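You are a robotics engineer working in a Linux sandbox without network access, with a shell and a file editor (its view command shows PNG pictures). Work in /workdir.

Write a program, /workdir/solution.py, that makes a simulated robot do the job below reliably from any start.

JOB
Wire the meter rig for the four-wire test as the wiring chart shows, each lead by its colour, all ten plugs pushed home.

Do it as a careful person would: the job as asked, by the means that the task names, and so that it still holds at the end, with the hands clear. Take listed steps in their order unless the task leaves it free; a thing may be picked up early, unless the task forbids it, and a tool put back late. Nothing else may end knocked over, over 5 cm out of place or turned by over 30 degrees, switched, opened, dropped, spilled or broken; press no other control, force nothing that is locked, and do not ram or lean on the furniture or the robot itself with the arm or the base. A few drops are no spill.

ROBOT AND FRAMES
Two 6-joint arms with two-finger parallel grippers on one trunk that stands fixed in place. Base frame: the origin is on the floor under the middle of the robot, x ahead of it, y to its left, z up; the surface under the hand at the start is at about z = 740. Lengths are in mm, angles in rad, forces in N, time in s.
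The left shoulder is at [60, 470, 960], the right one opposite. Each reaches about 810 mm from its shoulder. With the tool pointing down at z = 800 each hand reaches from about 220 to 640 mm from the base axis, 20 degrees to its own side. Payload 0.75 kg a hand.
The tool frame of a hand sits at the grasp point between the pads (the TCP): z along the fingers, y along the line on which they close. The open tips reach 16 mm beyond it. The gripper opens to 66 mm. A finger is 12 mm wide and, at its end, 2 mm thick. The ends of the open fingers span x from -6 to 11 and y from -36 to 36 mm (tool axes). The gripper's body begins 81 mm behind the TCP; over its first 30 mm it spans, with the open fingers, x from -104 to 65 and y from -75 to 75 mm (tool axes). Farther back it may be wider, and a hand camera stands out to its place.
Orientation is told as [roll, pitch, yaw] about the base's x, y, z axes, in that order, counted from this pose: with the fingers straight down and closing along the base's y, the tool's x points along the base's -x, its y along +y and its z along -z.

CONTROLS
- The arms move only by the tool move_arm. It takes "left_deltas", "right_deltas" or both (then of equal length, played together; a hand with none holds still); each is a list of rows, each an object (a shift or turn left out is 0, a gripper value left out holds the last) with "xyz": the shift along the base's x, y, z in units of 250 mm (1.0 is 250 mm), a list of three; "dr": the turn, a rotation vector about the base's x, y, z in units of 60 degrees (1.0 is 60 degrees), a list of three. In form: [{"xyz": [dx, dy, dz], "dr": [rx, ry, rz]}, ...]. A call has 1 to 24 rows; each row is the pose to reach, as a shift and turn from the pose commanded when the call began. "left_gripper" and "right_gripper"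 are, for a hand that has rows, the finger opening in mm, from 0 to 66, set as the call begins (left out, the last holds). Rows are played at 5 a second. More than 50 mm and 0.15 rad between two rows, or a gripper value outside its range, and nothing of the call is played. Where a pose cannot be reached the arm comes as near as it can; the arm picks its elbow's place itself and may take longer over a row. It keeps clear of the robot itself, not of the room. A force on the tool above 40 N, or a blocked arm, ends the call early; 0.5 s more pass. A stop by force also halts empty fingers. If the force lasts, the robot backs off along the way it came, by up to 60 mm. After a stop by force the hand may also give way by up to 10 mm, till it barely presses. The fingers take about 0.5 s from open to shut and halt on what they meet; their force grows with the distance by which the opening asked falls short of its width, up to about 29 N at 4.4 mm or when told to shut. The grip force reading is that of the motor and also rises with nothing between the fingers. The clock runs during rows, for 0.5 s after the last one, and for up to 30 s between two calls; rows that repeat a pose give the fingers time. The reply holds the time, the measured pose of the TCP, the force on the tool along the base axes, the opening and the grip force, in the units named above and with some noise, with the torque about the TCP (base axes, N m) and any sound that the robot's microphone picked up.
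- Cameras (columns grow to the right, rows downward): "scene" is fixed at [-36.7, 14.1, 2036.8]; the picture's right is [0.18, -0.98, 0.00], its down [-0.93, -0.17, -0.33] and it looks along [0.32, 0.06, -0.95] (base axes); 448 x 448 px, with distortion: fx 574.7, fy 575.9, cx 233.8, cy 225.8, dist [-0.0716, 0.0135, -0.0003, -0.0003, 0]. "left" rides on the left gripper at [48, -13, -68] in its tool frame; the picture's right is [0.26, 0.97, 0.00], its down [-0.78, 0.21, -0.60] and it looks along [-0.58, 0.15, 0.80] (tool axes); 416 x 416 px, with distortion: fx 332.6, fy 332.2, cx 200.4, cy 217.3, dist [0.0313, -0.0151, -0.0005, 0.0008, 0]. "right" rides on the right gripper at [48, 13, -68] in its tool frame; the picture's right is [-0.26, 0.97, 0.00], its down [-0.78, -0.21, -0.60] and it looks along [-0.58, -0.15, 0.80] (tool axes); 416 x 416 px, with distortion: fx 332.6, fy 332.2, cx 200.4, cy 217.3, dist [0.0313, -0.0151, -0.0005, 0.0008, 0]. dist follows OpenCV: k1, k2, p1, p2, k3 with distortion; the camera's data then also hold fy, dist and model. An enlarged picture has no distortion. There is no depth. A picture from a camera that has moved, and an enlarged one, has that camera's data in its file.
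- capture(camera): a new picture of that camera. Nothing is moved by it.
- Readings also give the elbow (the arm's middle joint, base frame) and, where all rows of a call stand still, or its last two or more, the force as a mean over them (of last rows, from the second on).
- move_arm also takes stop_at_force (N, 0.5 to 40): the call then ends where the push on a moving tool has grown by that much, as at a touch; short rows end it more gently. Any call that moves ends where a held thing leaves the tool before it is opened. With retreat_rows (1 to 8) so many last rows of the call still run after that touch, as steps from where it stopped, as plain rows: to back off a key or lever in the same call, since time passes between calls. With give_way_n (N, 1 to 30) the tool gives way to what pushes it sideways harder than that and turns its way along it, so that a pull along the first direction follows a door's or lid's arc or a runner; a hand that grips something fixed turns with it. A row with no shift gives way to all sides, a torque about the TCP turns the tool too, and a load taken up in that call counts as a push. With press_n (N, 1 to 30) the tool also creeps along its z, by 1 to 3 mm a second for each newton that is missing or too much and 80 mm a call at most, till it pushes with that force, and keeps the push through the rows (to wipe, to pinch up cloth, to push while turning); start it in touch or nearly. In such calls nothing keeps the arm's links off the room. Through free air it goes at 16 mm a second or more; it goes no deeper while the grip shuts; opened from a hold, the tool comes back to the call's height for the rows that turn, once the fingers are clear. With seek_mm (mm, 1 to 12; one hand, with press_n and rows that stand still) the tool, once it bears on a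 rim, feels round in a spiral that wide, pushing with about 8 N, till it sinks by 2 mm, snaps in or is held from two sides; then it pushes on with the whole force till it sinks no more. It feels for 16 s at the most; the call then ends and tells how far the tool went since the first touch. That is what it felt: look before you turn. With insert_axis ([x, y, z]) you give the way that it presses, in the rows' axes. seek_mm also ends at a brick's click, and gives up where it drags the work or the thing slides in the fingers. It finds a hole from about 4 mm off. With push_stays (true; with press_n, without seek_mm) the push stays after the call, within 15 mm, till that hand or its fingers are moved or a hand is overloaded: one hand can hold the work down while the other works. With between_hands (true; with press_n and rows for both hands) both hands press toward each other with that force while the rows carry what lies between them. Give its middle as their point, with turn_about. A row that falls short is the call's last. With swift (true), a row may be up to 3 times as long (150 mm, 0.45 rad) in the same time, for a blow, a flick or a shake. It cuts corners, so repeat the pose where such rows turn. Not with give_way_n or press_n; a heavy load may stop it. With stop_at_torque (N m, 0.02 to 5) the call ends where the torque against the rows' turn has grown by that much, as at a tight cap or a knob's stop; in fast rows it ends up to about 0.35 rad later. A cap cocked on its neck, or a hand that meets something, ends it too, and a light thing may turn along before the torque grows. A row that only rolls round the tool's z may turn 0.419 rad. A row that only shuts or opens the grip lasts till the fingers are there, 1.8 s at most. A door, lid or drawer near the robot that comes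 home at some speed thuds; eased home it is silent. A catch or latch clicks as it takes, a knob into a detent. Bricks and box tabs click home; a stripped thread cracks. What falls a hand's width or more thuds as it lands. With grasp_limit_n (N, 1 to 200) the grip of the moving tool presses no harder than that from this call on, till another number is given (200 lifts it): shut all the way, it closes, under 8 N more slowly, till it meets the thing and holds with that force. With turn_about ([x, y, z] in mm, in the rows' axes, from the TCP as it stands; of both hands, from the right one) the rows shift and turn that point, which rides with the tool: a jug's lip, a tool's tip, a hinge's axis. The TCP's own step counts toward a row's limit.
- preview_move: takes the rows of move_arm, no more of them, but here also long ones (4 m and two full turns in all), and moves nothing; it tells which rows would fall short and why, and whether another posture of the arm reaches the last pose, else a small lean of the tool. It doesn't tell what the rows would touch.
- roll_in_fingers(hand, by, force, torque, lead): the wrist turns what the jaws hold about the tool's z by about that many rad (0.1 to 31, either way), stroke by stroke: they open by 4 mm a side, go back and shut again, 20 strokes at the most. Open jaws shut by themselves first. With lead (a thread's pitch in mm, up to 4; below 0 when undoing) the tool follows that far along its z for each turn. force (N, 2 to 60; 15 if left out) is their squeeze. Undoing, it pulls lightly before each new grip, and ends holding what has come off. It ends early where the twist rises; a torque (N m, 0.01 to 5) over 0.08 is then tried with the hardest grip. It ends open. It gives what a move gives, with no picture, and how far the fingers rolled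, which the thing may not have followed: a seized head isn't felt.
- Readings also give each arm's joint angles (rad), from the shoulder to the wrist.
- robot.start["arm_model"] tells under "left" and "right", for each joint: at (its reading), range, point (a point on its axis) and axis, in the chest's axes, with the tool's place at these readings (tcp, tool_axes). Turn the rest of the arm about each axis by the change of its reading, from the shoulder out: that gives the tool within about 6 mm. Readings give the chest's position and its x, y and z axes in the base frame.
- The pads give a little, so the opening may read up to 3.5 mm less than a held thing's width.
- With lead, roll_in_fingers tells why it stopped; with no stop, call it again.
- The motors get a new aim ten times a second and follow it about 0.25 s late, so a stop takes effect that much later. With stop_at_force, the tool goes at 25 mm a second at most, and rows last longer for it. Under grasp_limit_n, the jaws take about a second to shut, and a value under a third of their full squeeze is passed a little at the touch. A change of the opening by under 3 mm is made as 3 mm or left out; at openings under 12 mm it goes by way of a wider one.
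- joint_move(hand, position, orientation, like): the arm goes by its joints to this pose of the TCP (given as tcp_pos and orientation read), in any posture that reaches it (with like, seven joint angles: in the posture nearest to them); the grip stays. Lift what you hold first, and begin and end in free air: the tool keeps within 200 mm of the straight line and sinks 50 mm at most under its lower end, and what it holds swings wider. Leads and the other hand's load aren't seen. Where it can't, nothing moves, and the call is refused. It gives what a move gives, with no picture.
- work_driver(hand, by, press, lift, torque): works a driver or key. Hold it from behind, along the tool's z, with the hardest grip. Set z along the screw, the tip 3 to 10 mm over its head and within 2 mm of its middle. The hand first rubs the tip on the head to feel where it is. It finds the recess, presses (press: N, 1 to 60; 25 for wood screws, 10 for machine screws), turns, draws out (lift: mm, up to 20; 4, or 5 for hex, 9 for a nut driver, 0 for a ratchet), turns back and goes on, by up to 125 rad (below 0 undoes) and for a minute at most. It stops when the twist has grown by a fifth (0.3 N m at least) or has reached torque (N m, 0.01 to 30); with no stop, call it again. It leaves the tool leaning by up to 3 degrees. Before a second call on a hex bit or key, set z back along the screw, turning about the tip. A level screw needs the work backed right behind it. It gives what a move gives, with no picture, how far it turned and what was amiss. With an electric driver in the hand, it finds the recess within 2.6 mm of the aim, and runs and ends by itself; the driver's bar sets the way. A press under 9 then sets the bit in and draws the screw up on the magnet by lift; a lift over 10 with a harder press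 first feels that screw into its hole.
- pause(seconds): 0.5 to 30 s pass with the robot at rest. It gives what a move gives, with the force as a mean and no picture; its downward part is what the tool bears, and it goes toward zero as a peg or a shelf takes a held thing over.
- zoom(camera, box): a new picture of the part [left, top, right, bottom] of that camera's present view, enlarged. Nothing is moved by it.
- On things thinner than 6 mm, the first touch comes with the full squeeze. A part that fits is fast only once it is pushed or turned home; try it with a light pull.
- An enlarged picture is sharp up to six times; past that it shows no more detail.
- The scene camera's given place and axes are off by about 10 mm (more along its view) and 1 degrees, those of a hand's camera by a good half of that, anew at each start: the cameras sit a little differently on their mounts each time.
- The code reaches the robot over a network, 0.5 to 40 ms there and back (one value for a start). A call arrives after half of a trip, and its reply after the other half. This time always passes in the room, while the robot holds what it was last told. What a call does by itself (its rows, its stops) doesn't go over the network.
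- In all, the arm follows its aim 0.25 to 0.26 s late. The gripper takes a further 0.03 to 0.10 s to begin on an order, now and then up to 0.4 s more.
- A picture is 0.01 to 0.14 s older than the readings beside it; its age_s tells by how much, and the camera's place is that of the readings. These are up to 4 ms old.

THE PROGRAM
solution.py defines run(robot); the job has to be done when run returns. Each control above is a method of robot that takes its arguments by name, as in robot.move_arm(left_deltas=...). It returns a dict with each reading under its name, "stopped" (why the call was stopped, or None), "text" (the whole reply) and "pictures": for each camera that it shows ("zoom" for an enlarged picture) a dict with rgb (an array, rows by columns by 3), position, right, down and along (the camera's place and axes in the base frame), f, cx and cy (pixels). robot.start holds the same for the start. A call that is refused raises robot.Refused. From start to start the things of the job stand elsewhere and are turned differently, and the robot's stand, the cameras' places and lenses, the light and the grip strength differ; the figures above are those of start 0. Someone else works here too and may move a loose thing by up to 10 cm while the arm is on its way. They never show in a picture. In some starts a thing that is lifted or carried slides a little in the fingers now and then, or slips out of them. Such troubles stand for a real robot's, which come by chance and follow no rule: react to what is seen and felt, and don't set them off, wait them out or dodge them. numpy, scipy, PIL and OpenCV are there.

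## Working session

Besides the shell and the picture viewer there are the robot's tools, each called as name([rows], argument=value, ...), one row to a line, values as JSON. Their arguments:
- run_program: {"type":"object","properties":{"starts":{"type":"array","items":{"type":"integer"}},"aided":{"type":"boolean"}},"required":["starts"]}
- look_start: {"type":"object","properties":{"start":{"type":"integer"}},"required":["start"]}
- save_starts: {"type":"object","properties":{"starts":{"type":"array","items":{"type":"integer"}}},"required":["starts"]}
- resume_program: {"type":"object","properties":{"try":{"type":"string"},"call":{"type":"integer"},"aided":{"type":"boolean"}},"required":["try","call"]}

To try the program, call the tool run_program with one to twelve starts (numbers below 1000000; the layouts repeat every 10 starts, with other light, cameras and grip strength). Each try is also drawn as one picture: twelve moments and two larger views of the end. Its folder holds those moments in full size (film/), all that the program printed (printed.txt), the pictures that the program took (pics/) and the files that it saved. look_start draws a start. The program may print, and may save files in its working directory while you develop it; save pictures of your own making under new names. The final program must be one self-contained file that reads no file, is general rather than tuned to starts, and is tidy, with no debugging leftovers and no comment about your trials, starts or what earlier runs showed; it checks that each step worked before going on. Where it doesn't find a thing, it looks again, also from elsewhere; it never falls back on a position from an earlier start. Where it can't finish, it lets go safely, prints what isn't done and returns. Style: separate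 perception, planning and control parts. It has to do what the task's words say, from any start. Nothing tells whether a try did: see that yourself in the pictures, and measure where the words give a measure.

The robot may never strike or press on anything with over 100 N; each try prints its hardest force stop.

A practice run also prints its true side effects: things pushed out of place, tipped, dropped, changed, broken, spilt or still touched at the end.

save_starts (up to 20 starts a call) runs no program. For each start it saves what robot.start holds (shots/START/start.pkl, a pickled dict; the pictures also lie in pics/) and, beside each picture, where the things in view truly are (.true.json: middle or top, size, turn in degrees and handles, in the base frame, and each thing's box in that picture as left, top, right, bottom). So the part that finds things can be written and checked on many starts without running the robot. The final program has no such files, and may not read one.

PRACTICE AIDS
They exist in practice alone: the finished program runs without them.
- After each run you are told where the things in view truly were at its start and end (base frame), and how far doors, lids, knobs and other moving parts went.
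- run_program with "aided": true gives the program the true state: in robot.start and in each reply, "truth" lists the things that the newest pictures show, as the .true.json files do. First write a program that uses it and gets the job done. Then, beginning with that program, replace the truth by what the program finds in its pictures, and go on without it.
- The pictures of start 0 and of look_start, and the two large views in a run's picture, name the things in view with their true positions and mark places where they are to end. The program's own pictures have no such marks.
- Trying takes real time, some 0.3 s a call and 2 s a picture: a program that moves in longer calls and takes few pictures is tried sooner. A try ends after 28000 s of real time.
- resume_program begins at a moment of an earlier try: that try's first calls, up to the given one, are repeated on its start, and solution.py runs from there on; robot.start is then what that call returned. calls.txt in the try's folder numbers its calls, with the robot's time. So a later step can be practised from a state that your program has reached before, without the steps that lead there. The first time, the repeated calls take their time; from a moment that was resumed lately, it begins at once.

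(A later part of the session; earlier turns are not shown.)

```bash
cd /workdir && cat src/45_plan.py src/60_bench.py exp/spy.py exp/e12.py
```

```text
# ======================================================================
# Planning
# ======================================================================

Grasp = namedtuple("Grasp", "pitch roll pinch backwards")
Step = namedtuple("Step", "plug socket side receiver")
PLAIN_GRASP = Grasp(np.radians(15.0), 0.0, -19.0, False)


def tool_on_plug(grasp):
    """The tool's pose in the frame of the plug, with the fingertips clear of the mat."""
    rotation = tool_rotation(np.pi * grasp.backwards, grasp.pitch, grasp.roll)
    dip = 5.0 * abs(np.sin(grasp.pitch)) + (PICK_GAP / 2 + TIP_THICKNESS) * abs(np.sin(grasp.roll))
    return pose_of(rotation, (grasp.pinch, 0.0, max(-1.0, 2.5 + dip - BODY_HALF)) - rotation @ FINGERTIP)


def hand_points(gap):
    """Points on the fingers and on the gripper's body, in the tool frame."""
    fingers = [finger_corners(gap, sign, height)[4:] for sign in (1, -1) for height in np.arange(0.0, 96.0, 4.0)]
    middles = [(corners[:2] + corners[2:]) / 2 for corners in fingers]
    body = np.array(list(product(np.linspace(-104, 65, 7), np.linspace(-75, 75, 7), (-81.0,))))
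    return np.vstack(fingers + middles + [body, box_corners((35, -30, -90), (75, 30, -55))])


def box_distance(points, low, high):
    beyond = np.maximum(np.subtract(low, points), np.subtract(points, high))
    return np.linalg.norm(np.maximum(beyond, 0.0), axis=-1) + np.minimum(beyond.max(-1), 0.0)


class Planner:
    """Chooses what to do next and how, from the wiring and the plugs that are in sockets."""

    HOVER = 70.0
    EASY_BEND, LEAST_BEND = 1.1, 0.7

    def __init__(self, calibration, wiring, seated):
        self.calibration, self.wiring, self.seated = calibration, wiring, seated
        self.setbacks, self.last_colour = Counter(), None

    def bend(self, side, tool):
        return self.calibration.arms[side].bend(tool)

    def clearance(self, tool, gap, but=None):
        """The distance from the hand to the stand, the rig, its lugs and the plugs in it."""
        points = apply(tool, hand_points(gap))
        boxes = [(RIG_BOX.min(0), RIG_BOX.max(0)),
                 ((42.0, -RIG_HALF - 22.0, RIG_FOOT), (68.0, RIG_HALF + 22.0, RIG_FOOT + 5.0))]
        boxes += [((-PLUG_LENGTH, SOCKET_Y[socket] - 7.5, -7.5), (0.0, SOCKET_Y[socket] + 7.5, 7.5))
                  for socket in self.seated if socket != but]
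        on_rig = apply(inverse(self.calibration.rig), points)
        return min(box_distance(points, (-999, -999, 0), (STAND_EDGE, 999, STAND_TOP)).min(),
                   *(box_distance(on_rig, *box).min() for box in boxes))

    def lies_before(self, plug, socket, depth=58.0, width=40.0):
        """Whether a loose plug lies so near a socket that a plug in it would be in the way."""
        ahead, aside, _ = apply(inverse(self.calibration.socket(socket)), middle_of(plug))
        return ahead > -depth and abs(aside) < width

    def grasp(self, side, plug, view=None):
        """The best way for that hand to take a loose plug, and its cost; None if there is none."""
        pinches = np.array([-19.0, -16.0, -22.0, -13.0, -25.0])
        costs = 0.15 * np.abs(pinches - np.roll(pinches, -self.setbacks[plug.colour])[0])
        if view:
            swept = np.array(list(product(np.arange(-6, 7, 1.5), (-13, -11, -9, 9, 11, 13), (4.0,))))
            costs += 25.0 * view.clutter(apply(plug.pose, swept + np.outer(pinches, X)[:, None])).mean(1)
        best = None
        for (pitch, pitch_cost), roll, backwards in product(((15, 0), (22, 1), (30, 3), (3, 3)), (0, -12, 12, -24, 24),
                                                            (False, True)):
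            for pinch, cost in zip(pinches, costs + pitch_cost + 0.3 * abs(roll) + 20.0 * backwards):
                if best and cost >= best[1]:
                    continue
                grasp = Grasp(np.radians(pitch), np.radians(roll), pinch, backwards)
                tool = plug.pose @ tool_on_plug(grasp)
                bend = self.bend(side, shifted(tool, self.HOVER * Z))
                if bend < self.LEAST_BEND:
                    break
                cost += 10.0 * max(0.0, self.EASY_BEND - bend)
                if (not best or cost < best[1]) and all(self.clearance(shifted(tool, up * Z), PICK_GAP) > 2.5
                                                        for up in (0.0, 15.0, 30.0)):
                    best = grasp, cost
        return best

    def seat(self, side, socket, held):
        """The plug's pose in the socket, rolled so that the arm reaches it with ease; None if it cannot."""
        for roll in (0, 10, 20, 28):
            seat = self.calibration.socket(socket) @ pose_of(turn(-SIDES[side] * np.radians(roll) * X))
            tool = seat @ inverse(held)
            if self.bend(side, tool) >= (1.3 if roll < 28 else self.EASY_BEND):
                return seat if self.clearance(tool, BODY_HALF * 2, but=socket) > 1.0 else None
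        return None

    def servers(self, socket):
        """The hands that can push a plug into a socket, the nearer one first."""
        held = inverse(tool_on_plug(PLAIN_GRASP))
        sides = sorted(SIDES, key=lambda side: -SIDES[side] * self.calibration.socket(socket)[1, 3])
        return sides[:1] + [side for side in sides[1:] if self.seat(side, socket, held) is not None]

    def step(self, plug, socket):
        """How to get a plug on its way to a socket; None if no hand can take it."""
        servers = self.servers(socket)
        options = [(found[1] + 8.0 * (side not in servers) + 2.0 * (side != servers[0]), side)
                   for side, found in ((side, self.grasp(side, plug)) for side in SIDES) if found]
        if not options:
            return None
        side = min(options)[1]
        return Step(plug, socket if side in servers else None, side, servers[0])

    def next_step(self, loose):
        """The most promising step; None if no loose plug is wanted and within reach."""
        def cost(pair):
            plug, socket = pair
            return (abs(self.calibration.socket(socket)[1, 3] - plug.pose[1, 3]) + 0.5 * abs(plug.pose[1, 3])
                    - 500.0 * (plug.colour == self.last_colour) + 200.0 * self.setbacks[plug.colour]
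                    + 800.0 * (plug.score < 0.7) + 700.0 * bool(in_the_way(plug, socket)))

        def in_the_way(plug, socket):
            return [other for other in loose if other is not plug and other.score >= 0.7 and self.lies_before(other, socket)]

        pairs = [(plug, socket) for plug in loose for socket, colour in enumerate(self.wiring)
                 if colour == plug.colour and socket not in self.seated]
        for plug, socket in sorted(pairs, key=cost):
            step = self.step(plug, socket)
            for other in in_the_way(plug, socket) if step and step.socket is not None else ():
                aside = self.step(other, self.wiring.index(other.colour))
                step = aside._replace(socket=None) if aside else step
            if step:
                return step
        return None

    def resting_place(self, step, held, tool, loose, views):
        """A free place at which this hand can lay its plug down and the receiver can take it."""
        places = np.array([flat_pose(x, y, self.calibration.mat_z(x, y) + BODY_HALF, heading)
                           for x in self.calibration.rig[0, 3] - np.arange(70.0, 170.0, 12.0) if x > 320.0
                           for y in np.arange(-300.0, 301.0, 12.0) for heading in np.radians((0, -35, 35, -70, 70))])
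        footprint = np.array(list(product(np.arange(-44.0, 13.0, 3.0), np.arange(-15.0, 16.0, 3.0), (0.0,))))
        points = footprint @ places[:, :3, :3].transpose(0, 2, 1) + places[:, None, :3, 3]
        costs = 600.0 * np.max([view.clutter(points) for view in views], axis=0).mean(1)
        costs += 0.3 * np.linalg.norm(places[:, :2, 3] - tool[:2, 3], axis=1) + 100.0 * np.abs(places[:, 1, 0])
        for other in loose:
            if other is not step.plug:
                costs += 300.0 * (np.linalg.norm(points - middle_of(other), axis=-1).min(1) < 25.0)
        for place in places[np.argsort(costs)]:
            laying = place @ inverse(held)
            if (abs(tool_heading(laying) - tool_heading(tool)) < 2.1 and self.bend(step.side, laying) >= 0.9
                    and self.bend(step.receiver, place @ tool_on_plug(PLAIN_GRASP)) >= self.EASY_BEND
                    and self.clearance(laying, PICK_GAP) > 5.0):
                return place
        return None
# ======================================================================
# Control: looking round the bench
# ======================================================================


def side_pose(side, x, y, z, heading=0.0, pitch=0.0, roll=0.0):
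    """A tool pose given in degrees for the left hand, mirrored for the right one."""
    sign = SIDES[side]
    return pose_of(tool_rotation(*np.radians([sign * heading, pitch, -sign * roll])), (x, sign * y, z))


class Bench:
    """Both hands, and what their cameras have found out."""

    LOOKOUT = (405, 330, 1060, -95, -15)
    OTHER_VIEWS = ((400, 70, 950, -8, 0), (300, 110, 960, -8, -12), (330, 330, 980, -8, -12), (440, 310, 960, -8, -8))
    FINGER_VIEWS = ((400, 330, 980, 17, 35), (400, 380, 1020, 35, 50), (380, 330, 900, 0, -15))
    SEARCH_VIEWS = ((330, 70, 950, -12, 17), (350, 160, 920, -9, 14), (380, 280, 950, -30, 14))
    RIG_VIEWS = ((-90, 150, 90, 0, 15, 0), (-50, 190, 55, -20, 25, 0), (-40, 110, 110, 20, 5, 0),
                 (-130, 60, 60, -25, 20, 0), (-45, 30, 55, 0, 25, 20), (-45, -40, 55, 0, 25, 30),
                 (-140, -20, 70, 10, 30, 5), (-45, 100, 50, 0, 15, 25), (-65, 180, 50, 0, 15, 0))

    def __init__(self, robot):
        self.calibration = Calibration(robot.start)
        self.hands = {side: Hand(robot, side, self.calibration.arms[side]) for side in SIDES}
        self.seated, self.loose, self.views = {}, [], []

    def park(self, hand):
        hand.travel(side_pose(hand.side, *self.LOOKOUT), gap=WIDE_GAP)

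    def calibrate(self):
        for hand in self.hands.values():
            self.see_fingers(hand)
        for hand in self.hands.values():
            self.search_rig(hand)
            self.see_rig(hand)
            self.park(hand)

    def see_fingers(self, hand):
        for view in self.FINGER_VIEWS:
            hand.move(side_pose(hand.side, *view), gap=WIDE_GAP, hold=1)
            fit = fit_fingers(hand.look(), hand.look_closely(), hand.gap, hand.model.mount)
            debug('fingers', hand.side, fit and (fit.found, fit.share))
            if fit:
                return self.calibration.add_fingers(hand.side, fit)
        raise Trouble(f"the {hand.side} camera does not show its fingers")

    def search_rig(self, hand):
        for view in self.SEARCH_VIEWS:
            hand.move(side_pose(hand.side, *view), hold=2)
            details = hand.look_closely()
            fit = find_rig(hand.look(), details)
            debug('search', hand.side, fit and (fit.found, fit.share))
            if fit:
                self.calibration.add_sighting(hand.side, details[0], fit)
                return self.calibration.solve()
        raise Trouble(f"the {hand.side} camera does not find the rig")

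    def see_rig(self, hand):
        """Sight the rig from many postures, which tells the joints' offsets."""
        calibration = self.calibration
        for view in self.RIG_VIEWS:
            pose = shifted(calibration.rig @ side_pose(hand.side, *view), -0.7 * calibration.rig[1, 3] * Y)
            angles, miss = hand.model.solve(pose, hand.angles)
            if miss > 0.1 or angles[2] < 0.7:
                debug('skip', view)
                continue
            hand.move(pose, hold=2)
            details = hand.look_closely()
            hand.model.note_mount(hand.reported, details[0].told)
            fit = fit_rig(details, calibration.rig, 7.0) or fit_rig(details, calibration.rig, 16.0)
            debug(' view', fit and (fit.found, round(fit.share, 2)))
            if fit:
                calibration.add_sighting(hand.side, details[0], fit)
                misses = calibration.solve()
        debug('misses', misses, 'offsets', np.degrees(hand.model.offsets), 'rig', pose_step(calibration.rig) * [1, 1, 1, 57.3, 57.3, 57.3])

    def mat_view(self, picture, *bounds):
        solids = [Solid(apply(self.calibration.rig, RIG_BOX))]
        solids += [Solid(apply(plug.pose, PLUG_BODY.corners)) for plug in self.seated.values()]
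        return MatView(picture, self.calibration, solids, *bounds)

    def survey(self, colours):
        """Find the loose plugs from both lookouts."""
        self.views = [self.mat_view(picture) for hand in self.hands.values() for picture in hand.look_closely(244)]
        self.loose = distinct([plug for view in self.views for plug in view.plugs(colours)])

    def search(self, colours):
        """Look for more loose plugs from other places."""
        for hand in self.hands.values():
            for view in self.OTHER_VIEWS:
                hand.travel(side_pose(hand.side, *view))
                self.loose = distinct(self.loose + self.mat_view(hand.look()).plugs(colours))
            self.park(hand)

    def look_again(self, hand, plug):
        """A close look at a loose plug: the plug as it lies now and the view of it."""
        middle = middle_of(plug)
        for picture in (lambda: hand.look_at(middle + box_corners((-50, -50, 0), (50, 50, 12))), hand.look):
            view = self.mat_view(picture(), middle[:2] - 110.0, middle[:2] + 110.0)
            near = [seen for seen in view.plugs([plug.colour], 0.5)
                    if np.linalg.norm(middle_of(seen) - middle) < (70.0 if seen.score > 0.65 else 10.0)]
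            for seen in sorted(near, key=lambda seen: np.linalg.norm(middle_of(seen) - middle)):
                seen = fit_lying_plug(view.picture, seen)
                if seen:
                    return seen, view
        raise Trouble(f"the {plug.colour} plug is not where it was seen")

    def see_held(self, hand, colour, held):
        """The pose of the plug in the tool frame."""
        if not hand.holds_plug:
            raise Trouble(f"the {colour} plug is not in the fingers")
        return fit_held_plug(hand.look_at(apply(hand.pose @ held, PLUG_BOX)), colour, held)

    def see_socket(self, hand, socket, colour, seat):
        """Note the plug that the hand's camera sees in a socket; returns whether it sees one."""
        plug = fit_seated_plug(hand.look_at(apply(seat, PLUG_BOX * 1.2)), colour, seat)
        if plug:
            self.seated[socket] = plug
        return plug is not None

    def shortfall(self, socket):
        """How far the plug in a socket stands out beyond home."""
        return -apply(inverse(self.calibration.socket(socket)), self.seated[socket].pose[:3, 3])[0]
import pickle, time
np.set_printoptions(precision=2, suppress=True, linewidth=200)
DEG = np.array([1, 1, 1, 57.3, 57.3, 57.3])
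SPY = []
class Spy:
    """records every call (dev only)"""
    def __init__(s, robot):
        s.r = robot; s.start = robot.start; s.Refused = robot.Refused; s.log = []; s.tag = ''; SPY.append(s); s.out = open('dbg.txt', 'w')
    def __getattr__(s, name):
        def call(**kw):
            out = getattr(s.r, name)(**kw)
            keep = {k: v for k, v in out.items() if k != 'text'}
            if 'pictures' in keep and keep['pictures']:
                keep['pictures'] = {c: dict(p, rgb=cv2.imencode('.jpg', p['rgb'], [cv2.IMWRITE_JPEG_QUALITY, 97, cv2.IMWRITE_JPEG_SAMPLING_FACTOR, cv2.IMWRITE_JPEG_SAMPLING_FACTOR_444])[1]) for c, p in keep['pictures'].items()}
            s.log.append((name, kw, keep, s.tag))
            return out
        return call
    def save(s, **extra):
        pickle.dump(dict(start=s.start, log=s.log, **extra), open('log.pkl', 'wb')); s.out.close()
def debug(*a):
    if SPY: print(f'[{len(SPY[0].log)}]', *a, file=SPY[0].out, flush=True)
def debug_tag(t):
    if SPY: SPY[0].tag = t
def debug_count(): return len(SPY[0].log)
def debug_set(hand, reply): hand.reply = reply; hand.force = np.array(reply[f"{hand.side}_ft_force"])
def run(robot):
    robot = Spy(robot); b = Bench(robot); cal = b.calibration
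    try:
        b.calibrate()
        Wirer(b, ['black', 'red', 'red', 'yellow', 'yellow', 'green', 'blue', 'black', 'green', 'blue']).wire()
        print(sorted(b.seated), [round(b.shortfall(s), 1) for s in sorted(b.seated)], 'cpu', time.process_time())
    finally:
        robot.save(cal=(cal.rig, {s: (a.offsets, a.mount, a.told_mount) for s, a in cal.arms.items()}))
```

```bash
cd /workdir && cat src/24_rig.py src/30_calibration.py
```

```text
# ======================================================================
# Perception: finding the rig
# ======================================================================


def rig_patches(spacing=9):
    """Points on the rig's top, on its front and on the mat before it, with their rough colours."""
    points, colours = [], []
    for on_top, (low, high) in ((True, (0, RIG_DEPTH)), (False, (RIG_FOOT, RIG_TOP))):
        canvas = np.zeros((int(high - low), int(2 * RIG_HALF), 3), np.uint8)
        shapes = [(bar(y, 0.0, width, 999.0), colour) for y, width, colour in RIG_BOXES]
        shapes += sorted(((polygon, colour) for top, polygon, colour, _ in rig_prints() if top == on_top),
                         key=lambda shape: -np.ptp(shape[0], axis=0).prod())
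        for polygon, colour in shapes:
            cv2.fillPoly(canvas, [np.int32(np.round(polygon + (RIG_HALF, -low)))], colour)
        canvas = cv2.blur(canvas, (spacing, spacing)) * (1.0 if on_top else 0.75)
        v, y = np.mgrid[spacing // 2:len(canvas):spacing, spacing // 2:canvas.shape[1]:spacing].reshape(2, -1)
        level = np.full(len(y), RIG_TOP if on_top else 0.0)
        points.append(np.c_[v + low, y - RIG_HALF, level] if on_top else np.c_[level, y - RIG_HALF, v + low])
        colours.append(canvas[v, y])
    x, y = np.mgrid[-40:0:2 * spacing, -RIG_HALF - 40:RIG_HALF + 40:spacing].reshape(2, -1)
    points.append(np.c_[x, y, np.full(len(x), RIG_FOOT)])
    colours.append(np.tile(MAT, (len(x), 1)))
    return np.vstack(points), np.vstack(colours).astype(np.float32)


def tones(colours):
    """Brightness and two stressed colour differences."""
    return colours @ np.float32([[0.33, 1.0, -0.5], [0.33, -1.0, -0.5], [0.33, 0.0, 1.0]])


class RigSearch:
    """Finds the rig in one picture by the colours of its boxes."""

    def __init__(self, picture):
        self.picture = picture
        self.points, colours = rig_patches()
        self.tones = tones(colours)
        self.clear = picture.clear_map()

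    def likeness(self, poses):
        """Correlation of the picture with the rig at each pose, lessened where little of it shows."""
        pixels = self.picture.project(self.points @ poses[:, :3, :3].transpose(0, 2, 1) + poses[:, None, :3, 3])
        seen = tones(self.picture.sample(pixels, 3.0))
        weight = cv2.remap(self.clear, pixels.astype(np.float32), None, cv2.INTER_NEAREST)[..., None]
        count = weight.sum(1, keepdims=True) + 1.0
        seen, known = (weight * (t - (weight * t).sum(1, keepdims=True) / count) for t in (seen, self.tones))
        match = (seen * known).sum((1, 2)) / np.sqrt((seen ** 2).sum((1, 2)) * (known ** 2).sum((1, 2)) + 1.0)
        return match * np.minimum(count.ravel() / (0.35 * len(self.points)), 1.0)

    def polish(self, pose):
        """The likest pose nearby, found by ever smaller steps."""
        middle = apply(inverse(pose), self.picture.pose[:3, 3]) * Y
        for size in (8.0, 4.0, 2.0):
            steps = np.vstack([np.zeros(6), np.eye(6), -np.eye(6)]) * size / (1, 1, 1, 150, 150, 150)
            moves = np.array([pose_of(position=middle) @ step_pose(s) @ pose_of(position=-middle) for s in steps])
            for _ in range(8):
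                best = np.argmax(self.likeness(pose @ moves))
                pose = pose @ moves[best]
                if best == 0:
                    break
        return pose

    def candidates(self, count=3):
        poses, scores = [], []
        for heading in np.radians(np.arange(-24, 25, 8)):
            for x in np.arange(400.0, 700.0, 14.0):
                row = np.array([flat_pose(x, y, SOCKET_Z, heading) for y in np.arange(-210.0, 211.0, 14.0)])
                poses.extend(row)
                scores.extend(self.likeness(row))
        chosen = []
        for index in np.argsort(scores)[::-1]:
            if all(np.linalg.norm(poses[index][:3, 3] - other[:3, 3]) > 50.0 for other in chosen):
                chosen.append(poses[index])
                yield self.polish(poses[index])
            if len(chosen) == count:
                return


def fit_rig(pictures, guess, doubt):
    """Fit of the rig's prints, starting within doubt mm of the guess; None if they do not agree."""
    reaches = [reach for reach in (16.0, 11.0, 7.0, 4.5, 3.0) if reach <= doubt] + [2.0, 1.2, 0.7]
    spread = np.r_[np.full(3, 2.0 * doubt), np.full(3, doubt / 100.0)]
    fit = fit_edges([(picture, rig_edges) for picture in pictures], guess, spread, reaches, margin=2.5)
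    return fit if fit.found >= 100 and fit.share >= 0.75 else None


def find_rig(overview, details):
    for guess in RigSearch(overview).candidates():
        fit = fit_rig(details, guess, 7.0)
        if fit:
            return fit
    return None
# ======================================================================
# Perception: where the hands, their cameras and the rig truly are
# ======================================================================


def reported_tool(reply, side):
    rotation = Rotation.from_euler("xyz", reply[f"{side}_orientation"]).as_matrix() @ FINGERS_DOWN
    return pose_of(rotation, reply[f"{side}_tcp_pos"])


def whitener(fit, floor, frame=np.eye(4)):
    """Matrix that scales a step of the fitted pose to unit noise, adding a floor of noise in a frame."""
    rotation, position = frame[:3, :3], frame[:3, 3]
    carry = np.block([[rotation, np.cross(position, rotation.T).T], [np.zeros((3, 3)), rotation]])
    covariance = np.linalg.inv(fit.information + 1e-6 * np.eye(6)) + carry @ np.diag(np.square(floor)) @ carry.T
    return np.linalg.inv(np.linalg.cholesky(covariance))


class ArmModel:
    """One arm's joint readings are off by constant offsets, and its camera is off its told mount."""

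    def __init__(self, start, side):
        self.kinematics, self.sign = Kinematics(start, side), SIDES[side]
        self.offsets = np.zeros(6)
        self.told_mount = inverse(reported_tool(start, side)) @ reported_camera(start["pictures"][side])
        self.told_count = 1
        self.mount = self.told_mount.copy()

    def tool(self, angles):
        return self.kinematics.forward(angles + self.offsets)

    def solve(self, pose, guess):
        angles, miss = self.kinematics.solve(pose, guess + self.offsets)
        return angles - self.offsets, miss

    def bend(self, pose):
        """The elbow's angle with the tool at that pose, which is small at a long reach; zero beyond reach."""
        if abs(tool_heading(pose)) > WIDEST_HEADING:
            return 0.0
        angles, miss = self.solve(pose, self.kinematics.EASY + np.eye(6)[5] * self.sign * tool_heading(pose))
        return angles[2] if miss < 0.1 else 0.0

    def note_mount(self, tool, camera):
        """Average the rounding out of the told mount."""
        self.told_count += 1
        self.told_mount = blend(self.told_mount, inverse(tool) @ camera, 1.0 / self.told_count)

    def angles_at(self, camera, guess):
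        """The joint readings that go with a reported camera pose."""
        return self.kinematics.solve(camera @ inverse(self.told_mount), guess)[0]


class HandPicture(Picture):
    """A picture of a hand's camera, placed by the model of its arm."""

    def __init__(self, data, model, angles, gap):
        self.data, self.told = data, reported_camera(data)
        self.angles = model.angles_at(self.told, angles)
        self.tool = model.tool(self.angles)
        super().__init__(data, self.tool @ model.mount, finger_solids(self.tool, gap))


def fit_fingers(overview, details, gap, mount):
    """Fit of the tool's pose in its camera's frame; None if the fingers do not stand out."""
    spread, pose = [8.0] * 3 + [0.012] * 3, inverse(mount)
    for pictures, reaches in (([overview], (14, 10, 6, 4, 2, 1)), (details, (2, 1, 0.6, 0.4, 0.4))):
        views = [(Picture(picture.data, np.eye(4)), finger_edges(gap)) for picture in pictures]
        fit = fit_edges(views, pose, spread, reaches, prior=inverse(mount))
        pose = fit.pose
    return fit if fit.found >= 150 and fit.share >= 0.9 else None


Sighting = namedtuple("Sighting", "side camera angles rig whitener")


class Calibration:
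    """Fits joint offsets, camera mounts and the rig's pose to what the hand cameras have seen."""

    def __init__(self, start):
        self.arms = {side: ArmModel(start, side) for side in SIDES}
        self.fingers, self.sightings, self.rig = {}, [], None

    def mat_z(self, x, y):
        """The height of the mat, on which the rig stands."""
        normal, foot = self.rig[:3, 2], apply(self.rig, RIG_FOOT * Z)
        return foot[2] - normal[0] * (x - foot[0]) - normal[1] * (y - foot[1])

    def socket(self, index):
        """The pose of a plug that is home in a socket."""
        return self.rig @ pose_of(position=SOCKET_Y[index] * Y)

    def add_fingers(self, side, fit):
        """Take the tool's pose as seen from its camera."""
        self.fingers[side] = fit.pose, whitener(fit, [0.1] * 3 + [0.003] * 3)
        self.arms[side].mount = inverse(fit.pose)

    def add_sighting(self, side, picture, fit):
        seen = inverse(picture.pose) @ fit.pose
        noise = whitener(fit, [0.15] * 3 + [0.001] * 3, inverse(seen))
        self.sightings.append(Sighting(side, picture.told, picture.angles, seen, noise))
        if self.rig is None:
            self.rig = flat_pose(*fit.pose[:2, 3], SOCKET_Z, heading_of(fit.pose))

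    def solve(self):
        """Update the estimates; returns each sighting's remaining miss in units of its noise."""
        angles = [self.arms[s.side].angles_at(s.camera, s.angles) for s in self.sightings]

        def unpack(change):
            arms = {side: (self.arms[side].offsets + part[:6], self.arms[side].mount @ step_pose(part[6:]))
                    for side, part in zip(SIDES, change[6:].reshape(2, 12))}
            return self.rig @ step_pose(change[:6]), arms

        def misses(change):
            rig, arms = unpack(change)
            parts = []
            for sighting, reading in zip(self.sightings, angles):
                offsets, mount = arms[sighting.side]
                camera = self.arms[sighting.side].kinematics.forward(reading + offsets) @ mount
                parts.append(sighting.whitener @ pose_step(inverse(camera @ sighting.rig) @ rig))
            for side, (offsets, mount) in arms.items():
                tool, noise = self.fingers.get(side, (inverse(self.arms[side].mount), np.eye(6)))
                parts += [noise @ pose_step(inverse(mount @ tool)), offsets / 0.03]
            return np.concatenate(parts + [rig[2, :2] / 0.001, [(rig[2, 3] - SOCKET_Z) / 5.0]])

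        scale = np.r_[POSE_SCALE, np.tile(np.r_[np.full(6, 0.005), POSE_SCALE], 2)]
        change = np.zeros(30)
        for _ in range(3):
            miss = misses(change)
            slopes = np.transpose([misses(change + 0.01 * step) - miss for step in np.diag(scale)]) / 0.01
            weights = np.ones(len(miss))
            for _ in range(4):
                step = np.linalg.lstsq(slopes * weights[:, None], -miss * weights, rcond=None)[0]
                weights = 1.0 / np.sqrt(1.0 + ((miss + slopes @ step) / 4.0) ** 2)
            change += step * scale
            if np.abs(step).max() < 1.0:
                break
        left = np.linalg.norm(misses(change)[:6 * len(angles)].reshape(-1, 6), axis=1)
        self.rig, arms = unpack(change)
        for side, (offsets, mount) in arms.items():
            self.arms[side].offsets, self.arms[side].mount = offsets, mount
        return left
```

```bash
cd /workdir && cat src/40_mat.py
```

```text
# ======================================================================
# Perception: the plugs and cords on the mat
# ======================================================================

Plug = namedtuple("Plug", "colour pose score")
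LEAD_HUE = {"red": 35.0, "yellow": 83.0, "green": 166.0, "blue": 248.0}
PLUG_MIDDLE = np.array([-BODY_LENGTH / 2, 0.0, 0.0])
WORK_LOW, WORK_HIGH = (205.0, -420.0), (680.0, 560.0)
PLUG_TIP = np.array([PIN_LENGTH, 0.0, 0.0])


def box_corners(low, high):
    return np.stack(np.meshgrid(*zip(low, high)), axis=-1).reshape(-1, 3).astype(float)


PLUG_BOX = box_corners((-PLUG_LENGTH - 8.0, -11.0, -8.0), (PIN_LENGTH + 6.0, 11.0, 8.0))
RIG_BOX = box_corners((0.0, -RIG_HALF, RIG_FOOT), (RIG_DEPTH, RIG_HALF, RIG_TOP))


def ramp(values, low, high):
    return np.clip((values - low) / (high - low), 0.0, 1.0)


def lead_shares(colours, ground):
    """How far each pixel has the colour of each lead, judged against a neutral ground."""
    red, green, blue = np.moveaxis(np.log((colours + 5.0) / (ground + 5.0)), -1, 0)
    tint = (red - green) / np.sqrt(2.0) + 1j * (red + green - 2.0 * blue) / np.sqrt(6.0)
    shares = {colour: ramp(np.abs(tint), 0.1, 0.4) * ramp(np.abs(np.angle(tint / np.exp(1j * np.radians(hue)))), 0.5, 0.3)
              for colour, hue in LEAD_HUE.items()}
    shares["black"] = ramp(np.abs(tint), 0.25, 0.12) * ramp((red + green + blue) / 3.0, -0.2, -0.5)
    return shares


def plug_template(heading, cell):
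    """Weights about a plug's middle: for its colour on body, relief and cord, against it round them."""
    x, y = np.mgrid[-30:31, -30:31] * cell
    ahead = x * np.cos(heading) + y * np.sin(heading) + PLUG_MIDDLE[0]
    aside = np.abs(y * np.cos(heading) - x * np.sin(heading))
    zones = ((-31, -1, 0, 5, 1.0), (-42, -33, 0, 3, 0.3), (-56, -44, 0, 2, 0.15),
             (-40, 0, 10, 15, -0.9), (-52, -40, 7, 12, -0.2), (5, 16, 0, 7, -0.45))
    template = np.zeros(x.shape, np.float32)
    for back, front, inner, outer, weight in zones:
        zone = (ahead >= back) & (ahead <= front) & (aside >= inner) & (aside <= outer)
        template += zone * weight / zone.sum()
    return template


class MatView:
    """A picture laid flat at the height of a lying plug's axis."""

    CELL = 1.5
    HEADINGS = np.radians(np.arange(-180.0, 180.0, 10.0))

    def __init__(self, picture, calibration, solids, low=WORK_LOW, high=WORK_HIGH):
        corners = picture.on_level(box_corners((0, 0, 0), (PICTURE_SIZE, PICTURE_SIZE, 0))[:, :2], TABLE_Z)
        low = np.maximum(low, corners.min(0)[:2])
        high = np.maximum(np.minimum(high, corners.max(0)[:2]), low + 10.0)
        x, y = np.mgrid[low[0]:high[0]:self.CELL, low[1]:high[1]:self.CELL]
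        self.picture = picture
        self.points = np.stack([x, y, calibration.mat_z(x, y) + BODY_HALF], axis=-1)
        self.shown = picture.shows(self.points, 1.5)
        for solid in solids:
            self.shown[self.shown] = ~solid.crossed(picture.pose[:3, 3], self.points[self.shown], 2.5)
        scale = picture.f / (picture.pose[2, 3] - self.points[0, 0, 2])
        colours = picture.sample(picture.project(self.points), max(0.6, 0.4 * scale))
        if self.shown.any():
            colours[~self.shown] = np.median(colours[self.shown], axis=0)
        ground = cv2.medianBlur(colours.astype(np.uint8), 35).astype(np.float32)
        self.shares = {colour: (share * self.shown).astype(np.float32)
                       for colour, share in lead_shares(colours, ground).items()}
        self.covered = np.max(list(self.shares.values()), axis=0)

    def candidates(self, colour, least=0.6):
        """Poses at which a plug of that colour seems to lie, the likeliest first."""
        share = self.shares[colour]
        cores = cv2.blur(share, (7, 7)) > 0.5
        if not cores.any():
            return []
        window = tuple(slice(max(0, index.min() - 35), index.max() + 36) for index in np.nonzero(cores))
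        scores = np.array([cv2.filter2D(share[window], -1, plug_template(heading, self.CELL),
                                        borderType=cv2.BORDER_CONSTANT) for heading in self.HEADINGS])
        best, points, poses = scores.max(0), self.points[window], []
        while best.max() > least and len(poses) < 4:
            cell = np.unravel_index(np.argmax(best), best.shape)
            pose = along(flat_pose(*points[cell], self.HEADINGS[np.argmax(scores[:, cell[0], cell[1]])]), -PLUG_MIDDLE[0])
            poses.append(pose)
            best[np.all(np.abs(apply(inverse(pose), points) - PLUG_MIDDLE) < (26.0, 9.0, 9.0), axis=-1)] = 0.0
        return poses

    def plugs(self, colours, least=0.6):
        """The plugs of those colours whose outline bears the candidate out."""
        plugs = [match_outline(self.picture, colour, pose) for colour in colours for pose in self.candidates(colour)]
        return distinct([plug for plug in plugs if plug.score >= least])

    def clutter(self, points):
        """How far a plug or a cord lies in the line of sight to each point, from 0 to 1."""
        first = self.points[0, 0]
        cells = (self.picture.on_level(self.picture.project(points), first[2]) - first) / self.CELL
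        return cv2.remap(self.covered, cells[..., 1::-1].astype(np.float32), None, cv2.INTER_LINEAR)


def turned_round(pose):
    """A plug's pose with its two ends changed over."""
    return along(pose, -BODY_LENGTH) @ flat_pose(0.0, 0.0, 0.0, np.pi)


def middle_of(plug):
    return apply(plug.pose, PLUG_MIDDLE)


def distinct(plugs):
    """The plugs, best first, without those that lie where a better one does."""
    kept = []
    for plug in sorted(plugs, key=lambda plug: -plug.score):
        if not any(np.all(np.abs(apply(inverse(other.pose), middle_of(plug)) - PLUG_MIDDLE) < (30.0, 10.0, 20.0))
                   for other in kept):
            kept.append(plug)
    return kept


OUTLINE_STEPS = np.array([flat_pose(x, y, 0.0, heading) @ pose_of(position=-PLUG_MIDDLE)
                          for x in np.arange(-13.5, 14.0, 1.5) for y in np.arange(-4.2, 4.3, 1.2)
                          for heading in np.radians(np.arange(-12.0, 13.0, 4.0))])


def outline_scores(picture, colour, poses, with_pin=True):
    """How well the picture shows a plug's outline at each of some nearly equal poses, up to 1."""
    eye = apply(inverse(poses[len(poses) // 2]), picture.pose[:3, 3])
    edges = pick_edges(plug_edges(colour, with_pin)(eye), slice(None, None, 3))
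    blur = max(0.6, 0.5 * picture.f / np.linalg.norm(eye))
    inside, outside = (picture.sample(picture.project((edges.points + depth * edges.outward)
                                                      @ poses[:, :3, :3].transpose(0, 2, 1) + poses[:, None, :3, 3]), blur)
                       for depth in (-1.2, 1.2))
    steps = (inside - outside) @ LEAD_CONTRAST[colour]
    steps = np.where(edges.points[:, 0] > 0.1, ((inside - outside) @ PIN_CONTRAST - steps) / 20.0,
                     steps / max(20.0, 0.5 * np.percentile(steps, 90)))
    shown = picture.shows(apply(poses[len(poses) // 2], edges.points), 3.0)
    return np.where(shown, np.tanh(steps), 0.2).mean(1)


def match_outline(picture, colour, guess):
    """The plug near the guess, either way round, whose outline the picture shows best."""
    plugs = []
    for pose in (guess, turned_round(guess)):
        poses = pose @ pose_of(position=PLUG_MIDDLE) @ OUTLINE_STEPS
        scores = outline_scores(picture, colour, poses)
        plugs.append(Plug(colour, poses[np.argmax(scores)], scores.max()))
    return max(plugs, key=lambda plug: plug.score)


def fit_lying_plug(picture, plug):
    """The plug with its pose made exact; None if its edges do not agree."""
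    fit = fit_edges([(picture, plug_edges(plug.colour))], plug.pose, (3.0, 3.0, 0.5, 0.02, 0.03, 0.1),
                    (3.0, 2.0, 1.0, 0.6, 0.4))
    debug('  lying', fit.found, round(fit.share, 2), round(plug.score, 2), pose_step(inverse(plug.pose) @ fit.pose) * DEG)
    if fit.found < 80:
        return None
    return plug._replace(pose=flat_pose(*fit.pose[:3, 3], heading_of(fit.pose)))


def squared(held):
    """A plug's pose in the tool frame once the fingers have centred it and laid its faces flat."""
    axis = unit(held[:3, 0] * (1.0, 0.0, 1.0))
    across = Y * np.sign(held[1, 1])
    return pose_of(np.transpose([axis, across, np.cross(axis, across)]), held[:3, 3] * (1.0, 0.0, 1.0))


def fit_held_plug(picture, colour, held):
    """A held plug's pose in the tool frame, allowing for a slip; None if it is not seen there."""
    held, best = squared(held), None
    for slip, tilt in sorted(product((0, -5, 5, -10, 10), (0.0, -0.25, 0.25)), key=lambda s: abs(s[0]) + 24 * abs(s[1])):
        guess = held @ pose_of(turn(tilt * Y), PLUG_MIDDLE + slip * X) @ pose_of(position=-PLUG_MIDDLE)
        fit = fit_edges([(picture, plug_edges(colour))], picture.tool @ guess, (3.0, 0.4, 3.0, 0.04, 0.15, 0.02),
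                        (4.0, 2.0, 1.0, 0.6, 0.4), margin=0.8)
        if best is None or fit.found * fit.share > best.found * best.share:
            best = fit
        if best.share >= 0.8 and best.found >= 80:
            break
    debug('  held', best.found, round(best.share, 2), pose_step(inverse(picture.tool @ held) @ best.pose) * DEG)
    return inverse(picture.tool) @ best.pose if best.share >= 0.5 and best.found >= 40 else None


def fit_seated_plug(picture, colour, seat):
    """The plug that sticks in a socket, given its pose when home; None if there is none."""
    poses = np.array([along(seat, -out) @ pose_of(turn(roll * X))
                      for out in np.arange(0.0, 16.0) for roll in (-0.5, 0.0, 0.5)])
    scores = outline_scores(picture, colour, poses, with_pin=False)
    fit = fit_edges([(picture, plug_edges(colour, with_pin=False))], poses[np.argmax(scores)],
                    (2.0, 0.7, 0.4, 0.3, 0.02, 0.02), (2.0, 1.2, 0.7, 0.5))
    debug('  seated', colour, fit.found, round(fit.share, 2), round(scores.max(), 2), pose_step(inverse(seat) @ fit.pose) * DEG)
    return Plug(colour, fit.pose, fit.share) if fit.found >= 50 and fit.share >= 0.45 else None
```

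```bash
cd /workdir && ls runs | tail -5; grep -v -e '   push' -e ' view' runs/015_start0/dbg.txt | cut -c1-190 | head -170
```

```text
013_start2
013_start3
013_start6
014_start0
015_start0
[6] fingers left (247, 1.0)
[12] fingers right (288, 0.9965397923875432)
[18] search left (1086, 0.9899726526891522)
[63] misses [2.89 2.12 1.83 3.44 3.57 2.77 2.22 3.43 3.89 2.57] offsets [-0.   -0.54  0.04  1.19  2.3   2.74] rig [505.65  49.49 778.1    0.1   -0.52  -0.21]
[70] search right (948, 0.9957983193277311)
[115] misses [3.83 1.64 2.52 3.86 4.35 3.01 2.69 4.1  3.68 2.76 1.99 2.03 3.59 3.63 3.09 1.77 1.52 1.99 2.   2.46] offsets [ 0.18 -0.03 -0.21  0.8   0.13 -4.51] rig [511.    56.39 777.09   0
[124] loose red(408,-105,6;0.97) yel(454,-229,-16;0.96) bla(398,144,-24;0.96) blu(401,91,24;0.96) blu(425,31,24;0.96) gre(406,350,20;0.96) red(398,-41,10;0.95) yel(471,-166,-16;0.94) gre(426
[124] STEP blue [425.  31.] (6, 'right', 'right') call 124
[126]   lying 262 0.94 0.95 [ 1.16  0.   -0.55 -1.83 -1.51 -0.67]
[126]   grasp [22.  0.] (np.float64(-19.0), False) [442.37  38.25 748.06   0.     0.    23.36]
[131]   down [-0.52 -0.38 -0.42] [ -9.7 -16.2   4.9]
[132]   gap 10.8
[134]   held 139 0.99 [ 0.05 -0.24  1.01  1.19 -0.47  0.07]
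[136]   held 133 0.87 [ 0.15 -0.3   0.73  0.86 -3.86  0.02]
[140]   tip [-3.47  0.73  0.01]
[174]   seated blue 169 0.73 0.93 [ -0.34  -0.32   0.24 -31.06  -0.3   -0.56]
[183] loose blu(400,93,24;0.97) red(408,-105,6;0.96) yel(453,-228,-16;0.96) gre(406,350,20;0.95) yel(471,-167,-16;0.95) bla(397,144,-24;0.95) red(397,-44,10;0.94) gre(426,289,14;0.91) bla(42
[183] STEP black [420. 204.] (0, 'left', 'left') call 183
[185]   lying 244 0.92 0.78 [ 1.08  0.68 -0.93  2.79 -1.06 -0.02]
[185]   grasp [15.  0.] (np.float64(-19.0), False) [435.56 196.61 748.05   0.     0.   -20.04]
[190]   down [ 0.34 -1.1   0.53] [-5.6  5.4  4.8]
[191]   gap 10.8
[193]   held 119 0.9 [ 0.5  -0.08  1.15  0.22 -0.32 -0.76]
[195]   held 128 0.96 [ 0.3   0.09 -0.34  1.58 -0.73 -0.8 ]
[199]   tip [-2.27 -0.29  0.44]
[226]   seated black 196 0.84 0.52 [ 0.78 -0.71 -0.99 -2.08 -2.51 -0.11]
[235] loose red(408,-105,6;0.97) blu(401,94,24;0.97) yel(453,-228,-16;0.97) yel(471,-167,-16;0.96) bla(399,144,-30;0.95) red(397,-43,10;0.94) gre(406,350,20;0.94) gre(426,290,14;0.90)
[235] STEP black [399. 144.] (None, 'left', 'right') call 235
[237]   lying 265 0.95 0.86 [-0.71 -0.38 -0.64  2.33 -1.68  0.09]
[237]   grasp [15.  0.] (np.float64(-19.0), False) [414.81 134.66 748.16   0.     0.   -29.95]
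[244]   down [-0.32  0.32 -0.12] [ 7.  -6.7 -4.4]
[245]   gap 10.8
[247]   held 138 0.97 [-0.75 -0.03  1.68 -0.29 -0.74 -0.68]
[247]   lay [381.    12.   748.28   0.     0.     0.  ]
[262] loose blu(401,95,24;0.97) red(408,-104,6;0.97) yel(453,-229,-16;0.96) gre(405,350,20;0.95) yel(472,-167,-16;0.95) red(397,-44,14;0.94) gre(426,289,14;0.92) bla(365,20,-56;0.90)
[262] STEP black [365.  20.] (7, 'right', 'right') call 262
[265]   lying 256 0.92 0.92 [ 0.01 -0.15 -0.19  2.17 -0.72 -0.91]
[265]   grasp [15. 12.] (np.float64(-19.0), False) [374.98   4.48 748.03   0.     0.   -56.93]
[271]   down [-0.58  0.3   0.78] [ -8.4 -19.7   4.5]
[272]   gap 11.2
[274]   held 131 0.82 [-3.2  -0.34  1.87 -2.17  0.11 -0.14]
[276]   held 112 0.67 [ 1.41 -0.71 -0.88 -2.66 -2.83 -0.13]
[280]   tip [-1.77  0.52 -0.12]
[306]    STOP stopped in row 1 (right hand): the force on the tool passed its limit at 40 N (the readings are from after the stop); the commanded pose is now the measured one  [-5.31 -0.4  -
[310]   seated black 93 0.4 0.51 [-12.07  -0.08  -0.02  -7.58  -0.36  -1.8 ]
[319] loose red(397,-43,10;0.96) yel(454,-228,-16;0.96) red(408,-104,6;0.96) yel(472,-166,-16;0.95) gre(406,351,20;0.94) blu(405,96,26;0.93) gre(426,290,14;0.92)
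[319] STEP red [397. -43.] (2, 'left', 'left') call 319
[321]   lying 227 1.0 0.85 [ 1.08  0.05 -0.31 -0.03 -0.82 -1.94]
[321]   grasp [ 15. -12.] (np.float64(-19.0), False) [414.82 -40.59 747.96   0.     0.    12.06]
[326]   down [ 0.44 -0.15  0.35] [-8.9 15.9  3.6]
[327]   gap 10.8
[329]   held 129 0.9 [ 0.2   0.32  1.18 -1.78 -0.63  0.51]
[331]   held 118 0.84 [ 0.1   0.25  0.05 -2.52 -0.61  0.25]
[335]   tip [-1.57  0.09 -0.34]
[360]   seated red 202 0.87 0.7 [ 0.28 -0.67 -0.56  2.99 -0.13  0.43]
[369] loose yel(472,-167,-16;0.96) red(372,-92,-44;0.96) gre(407,350,20;0.96) yel(454,-228,-16;0.96) blu(455,127,24;0.95) gre(426,290,14;0.94)
[369] STEP red [372. -92.] (1, 'left', 'left') call 369
[371]   lying 179 0.96 0.82 [-1.26 -0.28  0.41  0.72  0.87  0.43]
[371]   grasp [30.  0.] (np.float64(-19.0), False) [ 386.06 -104.98  748.4     0.      0.    -41.56]
[377]   down [-0.15  0.2  -0.32] [ 3.6 -6.5  1.1]
[378]   gap 10.8
[380]   held 110 0.96 [-0.15  0.17 -0.18  0.65 -0.81 -0.39]
[382]   held 112 1.0 [-0.36  0.16  0.05  1.05  0.45 -0.31]
[386]   tip [-2.31  0.75 -0.17]
[408]   seated red 184 0.81 0.68 [ 0.13 -0.19 -0.66 -1.71 -0.37  0.81]
[417] loose yel(471,-166,-16;0.96) yel(454,-228,-16;0.96) blu(459,129,22;0.95) gre(405,350,20;0.95) gre(426,289,14;0.92)
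[417] STEP yellow [ 471. -166.] (None, 'right', 'left') call 417
[419]   lying 280 1.0 0.84 [-0.18 -0.07 -0.34 -0.7   0.07 -1.09]
[419]   grasp [15.  0.] (np.float64(-19.0), False) [ 488.29 -170.73  747.97    0.      0.    -17.09]
[425]   down [-0.21  0.69  0.8 ] [-9.4 -8.8  3.5]
[426]   gap 10.8
[428]   held 135 0.85 [-0.72 -0.59  0.87  0.51 -0.64 -0.98]
[428]   lay [393.    24.   748.38   0.     0.     0.  ]
[443] loose yel(447,-222,-36;0.98) blu(459,129,22;0.96) yel(378,25,26;0.94) gre(406,350,20;0.93) gre(426,289,14;0.92)
[443] STEP yellow [378.  25.] (4, 'left', 'left') call 443
[445]   lying 193 0.96 0.73 [ 2.16  0.3  -0.32  1.23  0.19 -2.27]
[445]   grasp [15.  0.] (np.float64(-19.0), False) [394.09  30.97 748.01   0.     0.    25.74]
[450]   down [0.08 0.32 0.34] [-7.2 13.6  4.5]
[451]   gap 10.8
[453]   held 126 0.94 [ 0.41  0.23  0.62 -0.87 -0.05  0.19]
[455]   held 113 0.82 [ 0.    0.26 -0.06 -0.32 -0.07  0.3 ]
[459]   tip [-2.11  0.28 -0.31]
[488]   seated yellow 231 1.0 0.9 [ 0.02 -0.14 -0.4  -1.    0.09  0.4 ]
[497] loose yel(439,-212,-56;0.97) blu(459,129,22;0.96) gre(406,351,20;0.95) gre(425,289,14;0.92) yel(503,44,0;0.72)
[497] STEP blue [459. 129.] (None, 'left', 'right') call 497
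[499]   lying 203 0.99 0.86 [ 0.02 -0.38 -0.25  1.14 -0.47 -0.28]
[499]   grasp [15.  0.] (np.float64(-19.0), False) [475.3  132.24 748.78   0.     0.    23.72]
[504]   down [-0.24 -0.51 -0.12] [-7.7  8.2  4.5]
[505]   gap 10.8
[507]   held 128 0.93 [-0.59  0.14  1.63 -1.77 -0.05  0.04]
[507]   lay [357.    48.   748.25   0.     0.    35.  ]
[523] loose yel(439,-211,-56;0.97) gre(405,350,20;0.96) gre(426,290,14;0.94) blu(355,35,24;0.93)
[523] STEP blue [355.  35.] (9, 'right', 'right') call 523
[525]   lying 123 0.44 0.86 [ 1.14  0.46 -0.06 -0.28 -0.84  1.73]
[525]   grasp [15.  0.] (np.float64(-19.0), False) [380.5   52.61 748.26   0.     0.    29.74]
[530]   down [-0.95  0.08  0.59] [ -7.9 -15.6   4. ]
[531]   gap 7.6
[533]   held 102 0.76 [-11.16  -0.94  18.76   0.98  -9.26  -1.48]
[533]   lay [381.   -36.   748.15   0.     0.     0.  ]
[539] TROUBLE the blue plug did not go into its socket
[551] loose yel(439,-211,-60;0.96) blu(366,-37,8;0.95) gre(405,350,20;0.95) gre(426,289,14;0.94)
[551] STEP blue [366. -37.] (9, 'right', 'right') call 551
[553]   lying 156 0.55 0.92 [-0.92  0.19  0.11  0.56 -0.28  2.52]
[553]   grasp [15.  0.] (np.float64(-16.0), False) [383.77 -34.91 748.22   0.     0.     8.52]
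[558]   down [-0.32 -0.04  0.28] [ -6.7 -11.7   4.3]
[559]   gap 11.2
[561]   held 151 0.89 [-0.42 -0.14  2.61 -1.5  -2.08  0.6 ]
[563]   held 132 0.77 [ 0.05 -0.23  0.47  0.5  -2.85  0.17]
[567]   tip [-1.67 -0.31 -0.61]
[591]   seated blue 229 0.99 0.92 [ 0.3   0.07 -0.76 -1.17 -0.71 -0.5 ]
[600] loose yel(439,-211,-60;0.97) gre(406,351,20;0.95) gre(425,290,14;0.92)
[600] STEP green [425. 290.] (5, 'left', 'left') call 600
[602]   lying 250 0.96 0.94 [ 0.49 -0.24 -0.39  1.92 -0.5  -0.23]
[602]   grasp [15.  0.] (np.float64(-19.0), False) [442.33 292.47 748.9    0.     0.    13.76]
[607]   down [-0.46 -0.28 -0.49] [-6.6  4.6  6. ]
[608]   gap 10.8
[612]   held 141 0.99 [ 0.47  0.24  1.24 -0.24 -0.9   0.12]
[614]   held 121 0.86 [ 0.18  0.19  0.02 -0.2  -0.88 -0.09]
[618]   tip [-3.26 -0.66 -0.82]
[650]   seated green 233 1.0 0.91 [ 0.18 -0.26 -0.25 -1.37 -0.15 -0.32]
[659] loose yel(439,-211,-60;0.97) gre(375,309,60;0.93)
[659] STEP green [375. 309.] (None, 'left', 'right') call 659
[662]   lying 158 0.81 0.81 [-0.56 -0.37  0.17 -1.11  0.3  -1.78]
[662]   grasp [15.  0.] (np.float64(-19.0), False) [383.83 322.06 749.25   0.     0.    58.23]
[668]   down [-0.41 -0.23  0.36] [ 2.5 -0.8  5.3]
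[669]   gap 10.8
[671]   held 140 1.0 [-0.1   0.3  -0.32  0.97 -0.6   0.15]
[671]   lay [357.    24.   748.19   0.     0.     0.  ]
[686] loose yel(439,-211,-60;0.97) gre(347,71,44;0.91)
[686] STEP green [347.  71.] (8, 'right', 'right') call 686
[688]   lying 223 0.81 0.96 [-1.23  0.4   0.36  1.27  0.48 -0.37]
[688]   grasp [22.  0.] (np.float64(-19.0), False) [360.71  80.71 748.66   0.     0.    43.63]
[693]   down [-0.47 -0.03 -0.39] [ -6.9 -13.2   5. ]
[694]   gap 10.8
[696]   held 136 0.89 [ 1.49 -0.34  0.73  0.28 -2.39 -0.17]
[698]   held 129 0.86 [ 0.03 -0.27  0.    1.21 -0.33  0.13]
[702]   tip [-2.69  1.02 -0.09]
[728]   seated green 212 0.92 0.86 [ 0.34 -0.06 -0.5  -2.79 -0.45 -0.4 ]
[737] loose yel(439,-211,-60;0.96)
[737] STEP yellow [ 439. -211.] (None, 'right', 'left') call 737
[740]   lying 249 0.94 0.91 [-0.34 -0.21  0.55  2.95  1.07 -2.35]
[740]   grasp [15.  0.] (np.float64(-13.0), False) [ 449.32 -226.    748.54    0.      0.    -58.33]
[745]   down [-0.85 -0.1  -0.36] [-8.8 -8.   3.6]
[746]   gap 10.8
[748]   held 150 0.85 [-1.74 -0.01  0.18  1.93  0.63  0.59]
[748]   lay [357.    24.   748.19   0.     0.     0.  ]
[763] loose yel(350,-3,0;0.97)
[763] STEP yellow [350.  -3.] (3, 'left', 'left') call 763
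[765]   lying 146 0.65 0.82 [ 0.79  0.39  0.35 -1.55  2.25 -1.8 ]
[765]   grasp [15.  0.] (np.float64(-19.0), False) [369.15  -5.22 748.49   0.     0.     0.17]
[770]   down [ 0.41 -0.64  0.81] [-7.3 14.1  3.5]
[771]   gap 10.8
[773]   held 127 0.94 [ 0.35  0.16  0.16  0.99 -0.35 -0.05]
[775]   held 114 0.83 [ 0.2   0.24 -0.1   1.09 -0.51 -0.06]
[779]   tip [-2.28  1.28 -0.76]
[805]   seated yellow 230 1.0 0.85 [ 0.45 -0.56  0.1  -0.8  -0.47  0.43]
```

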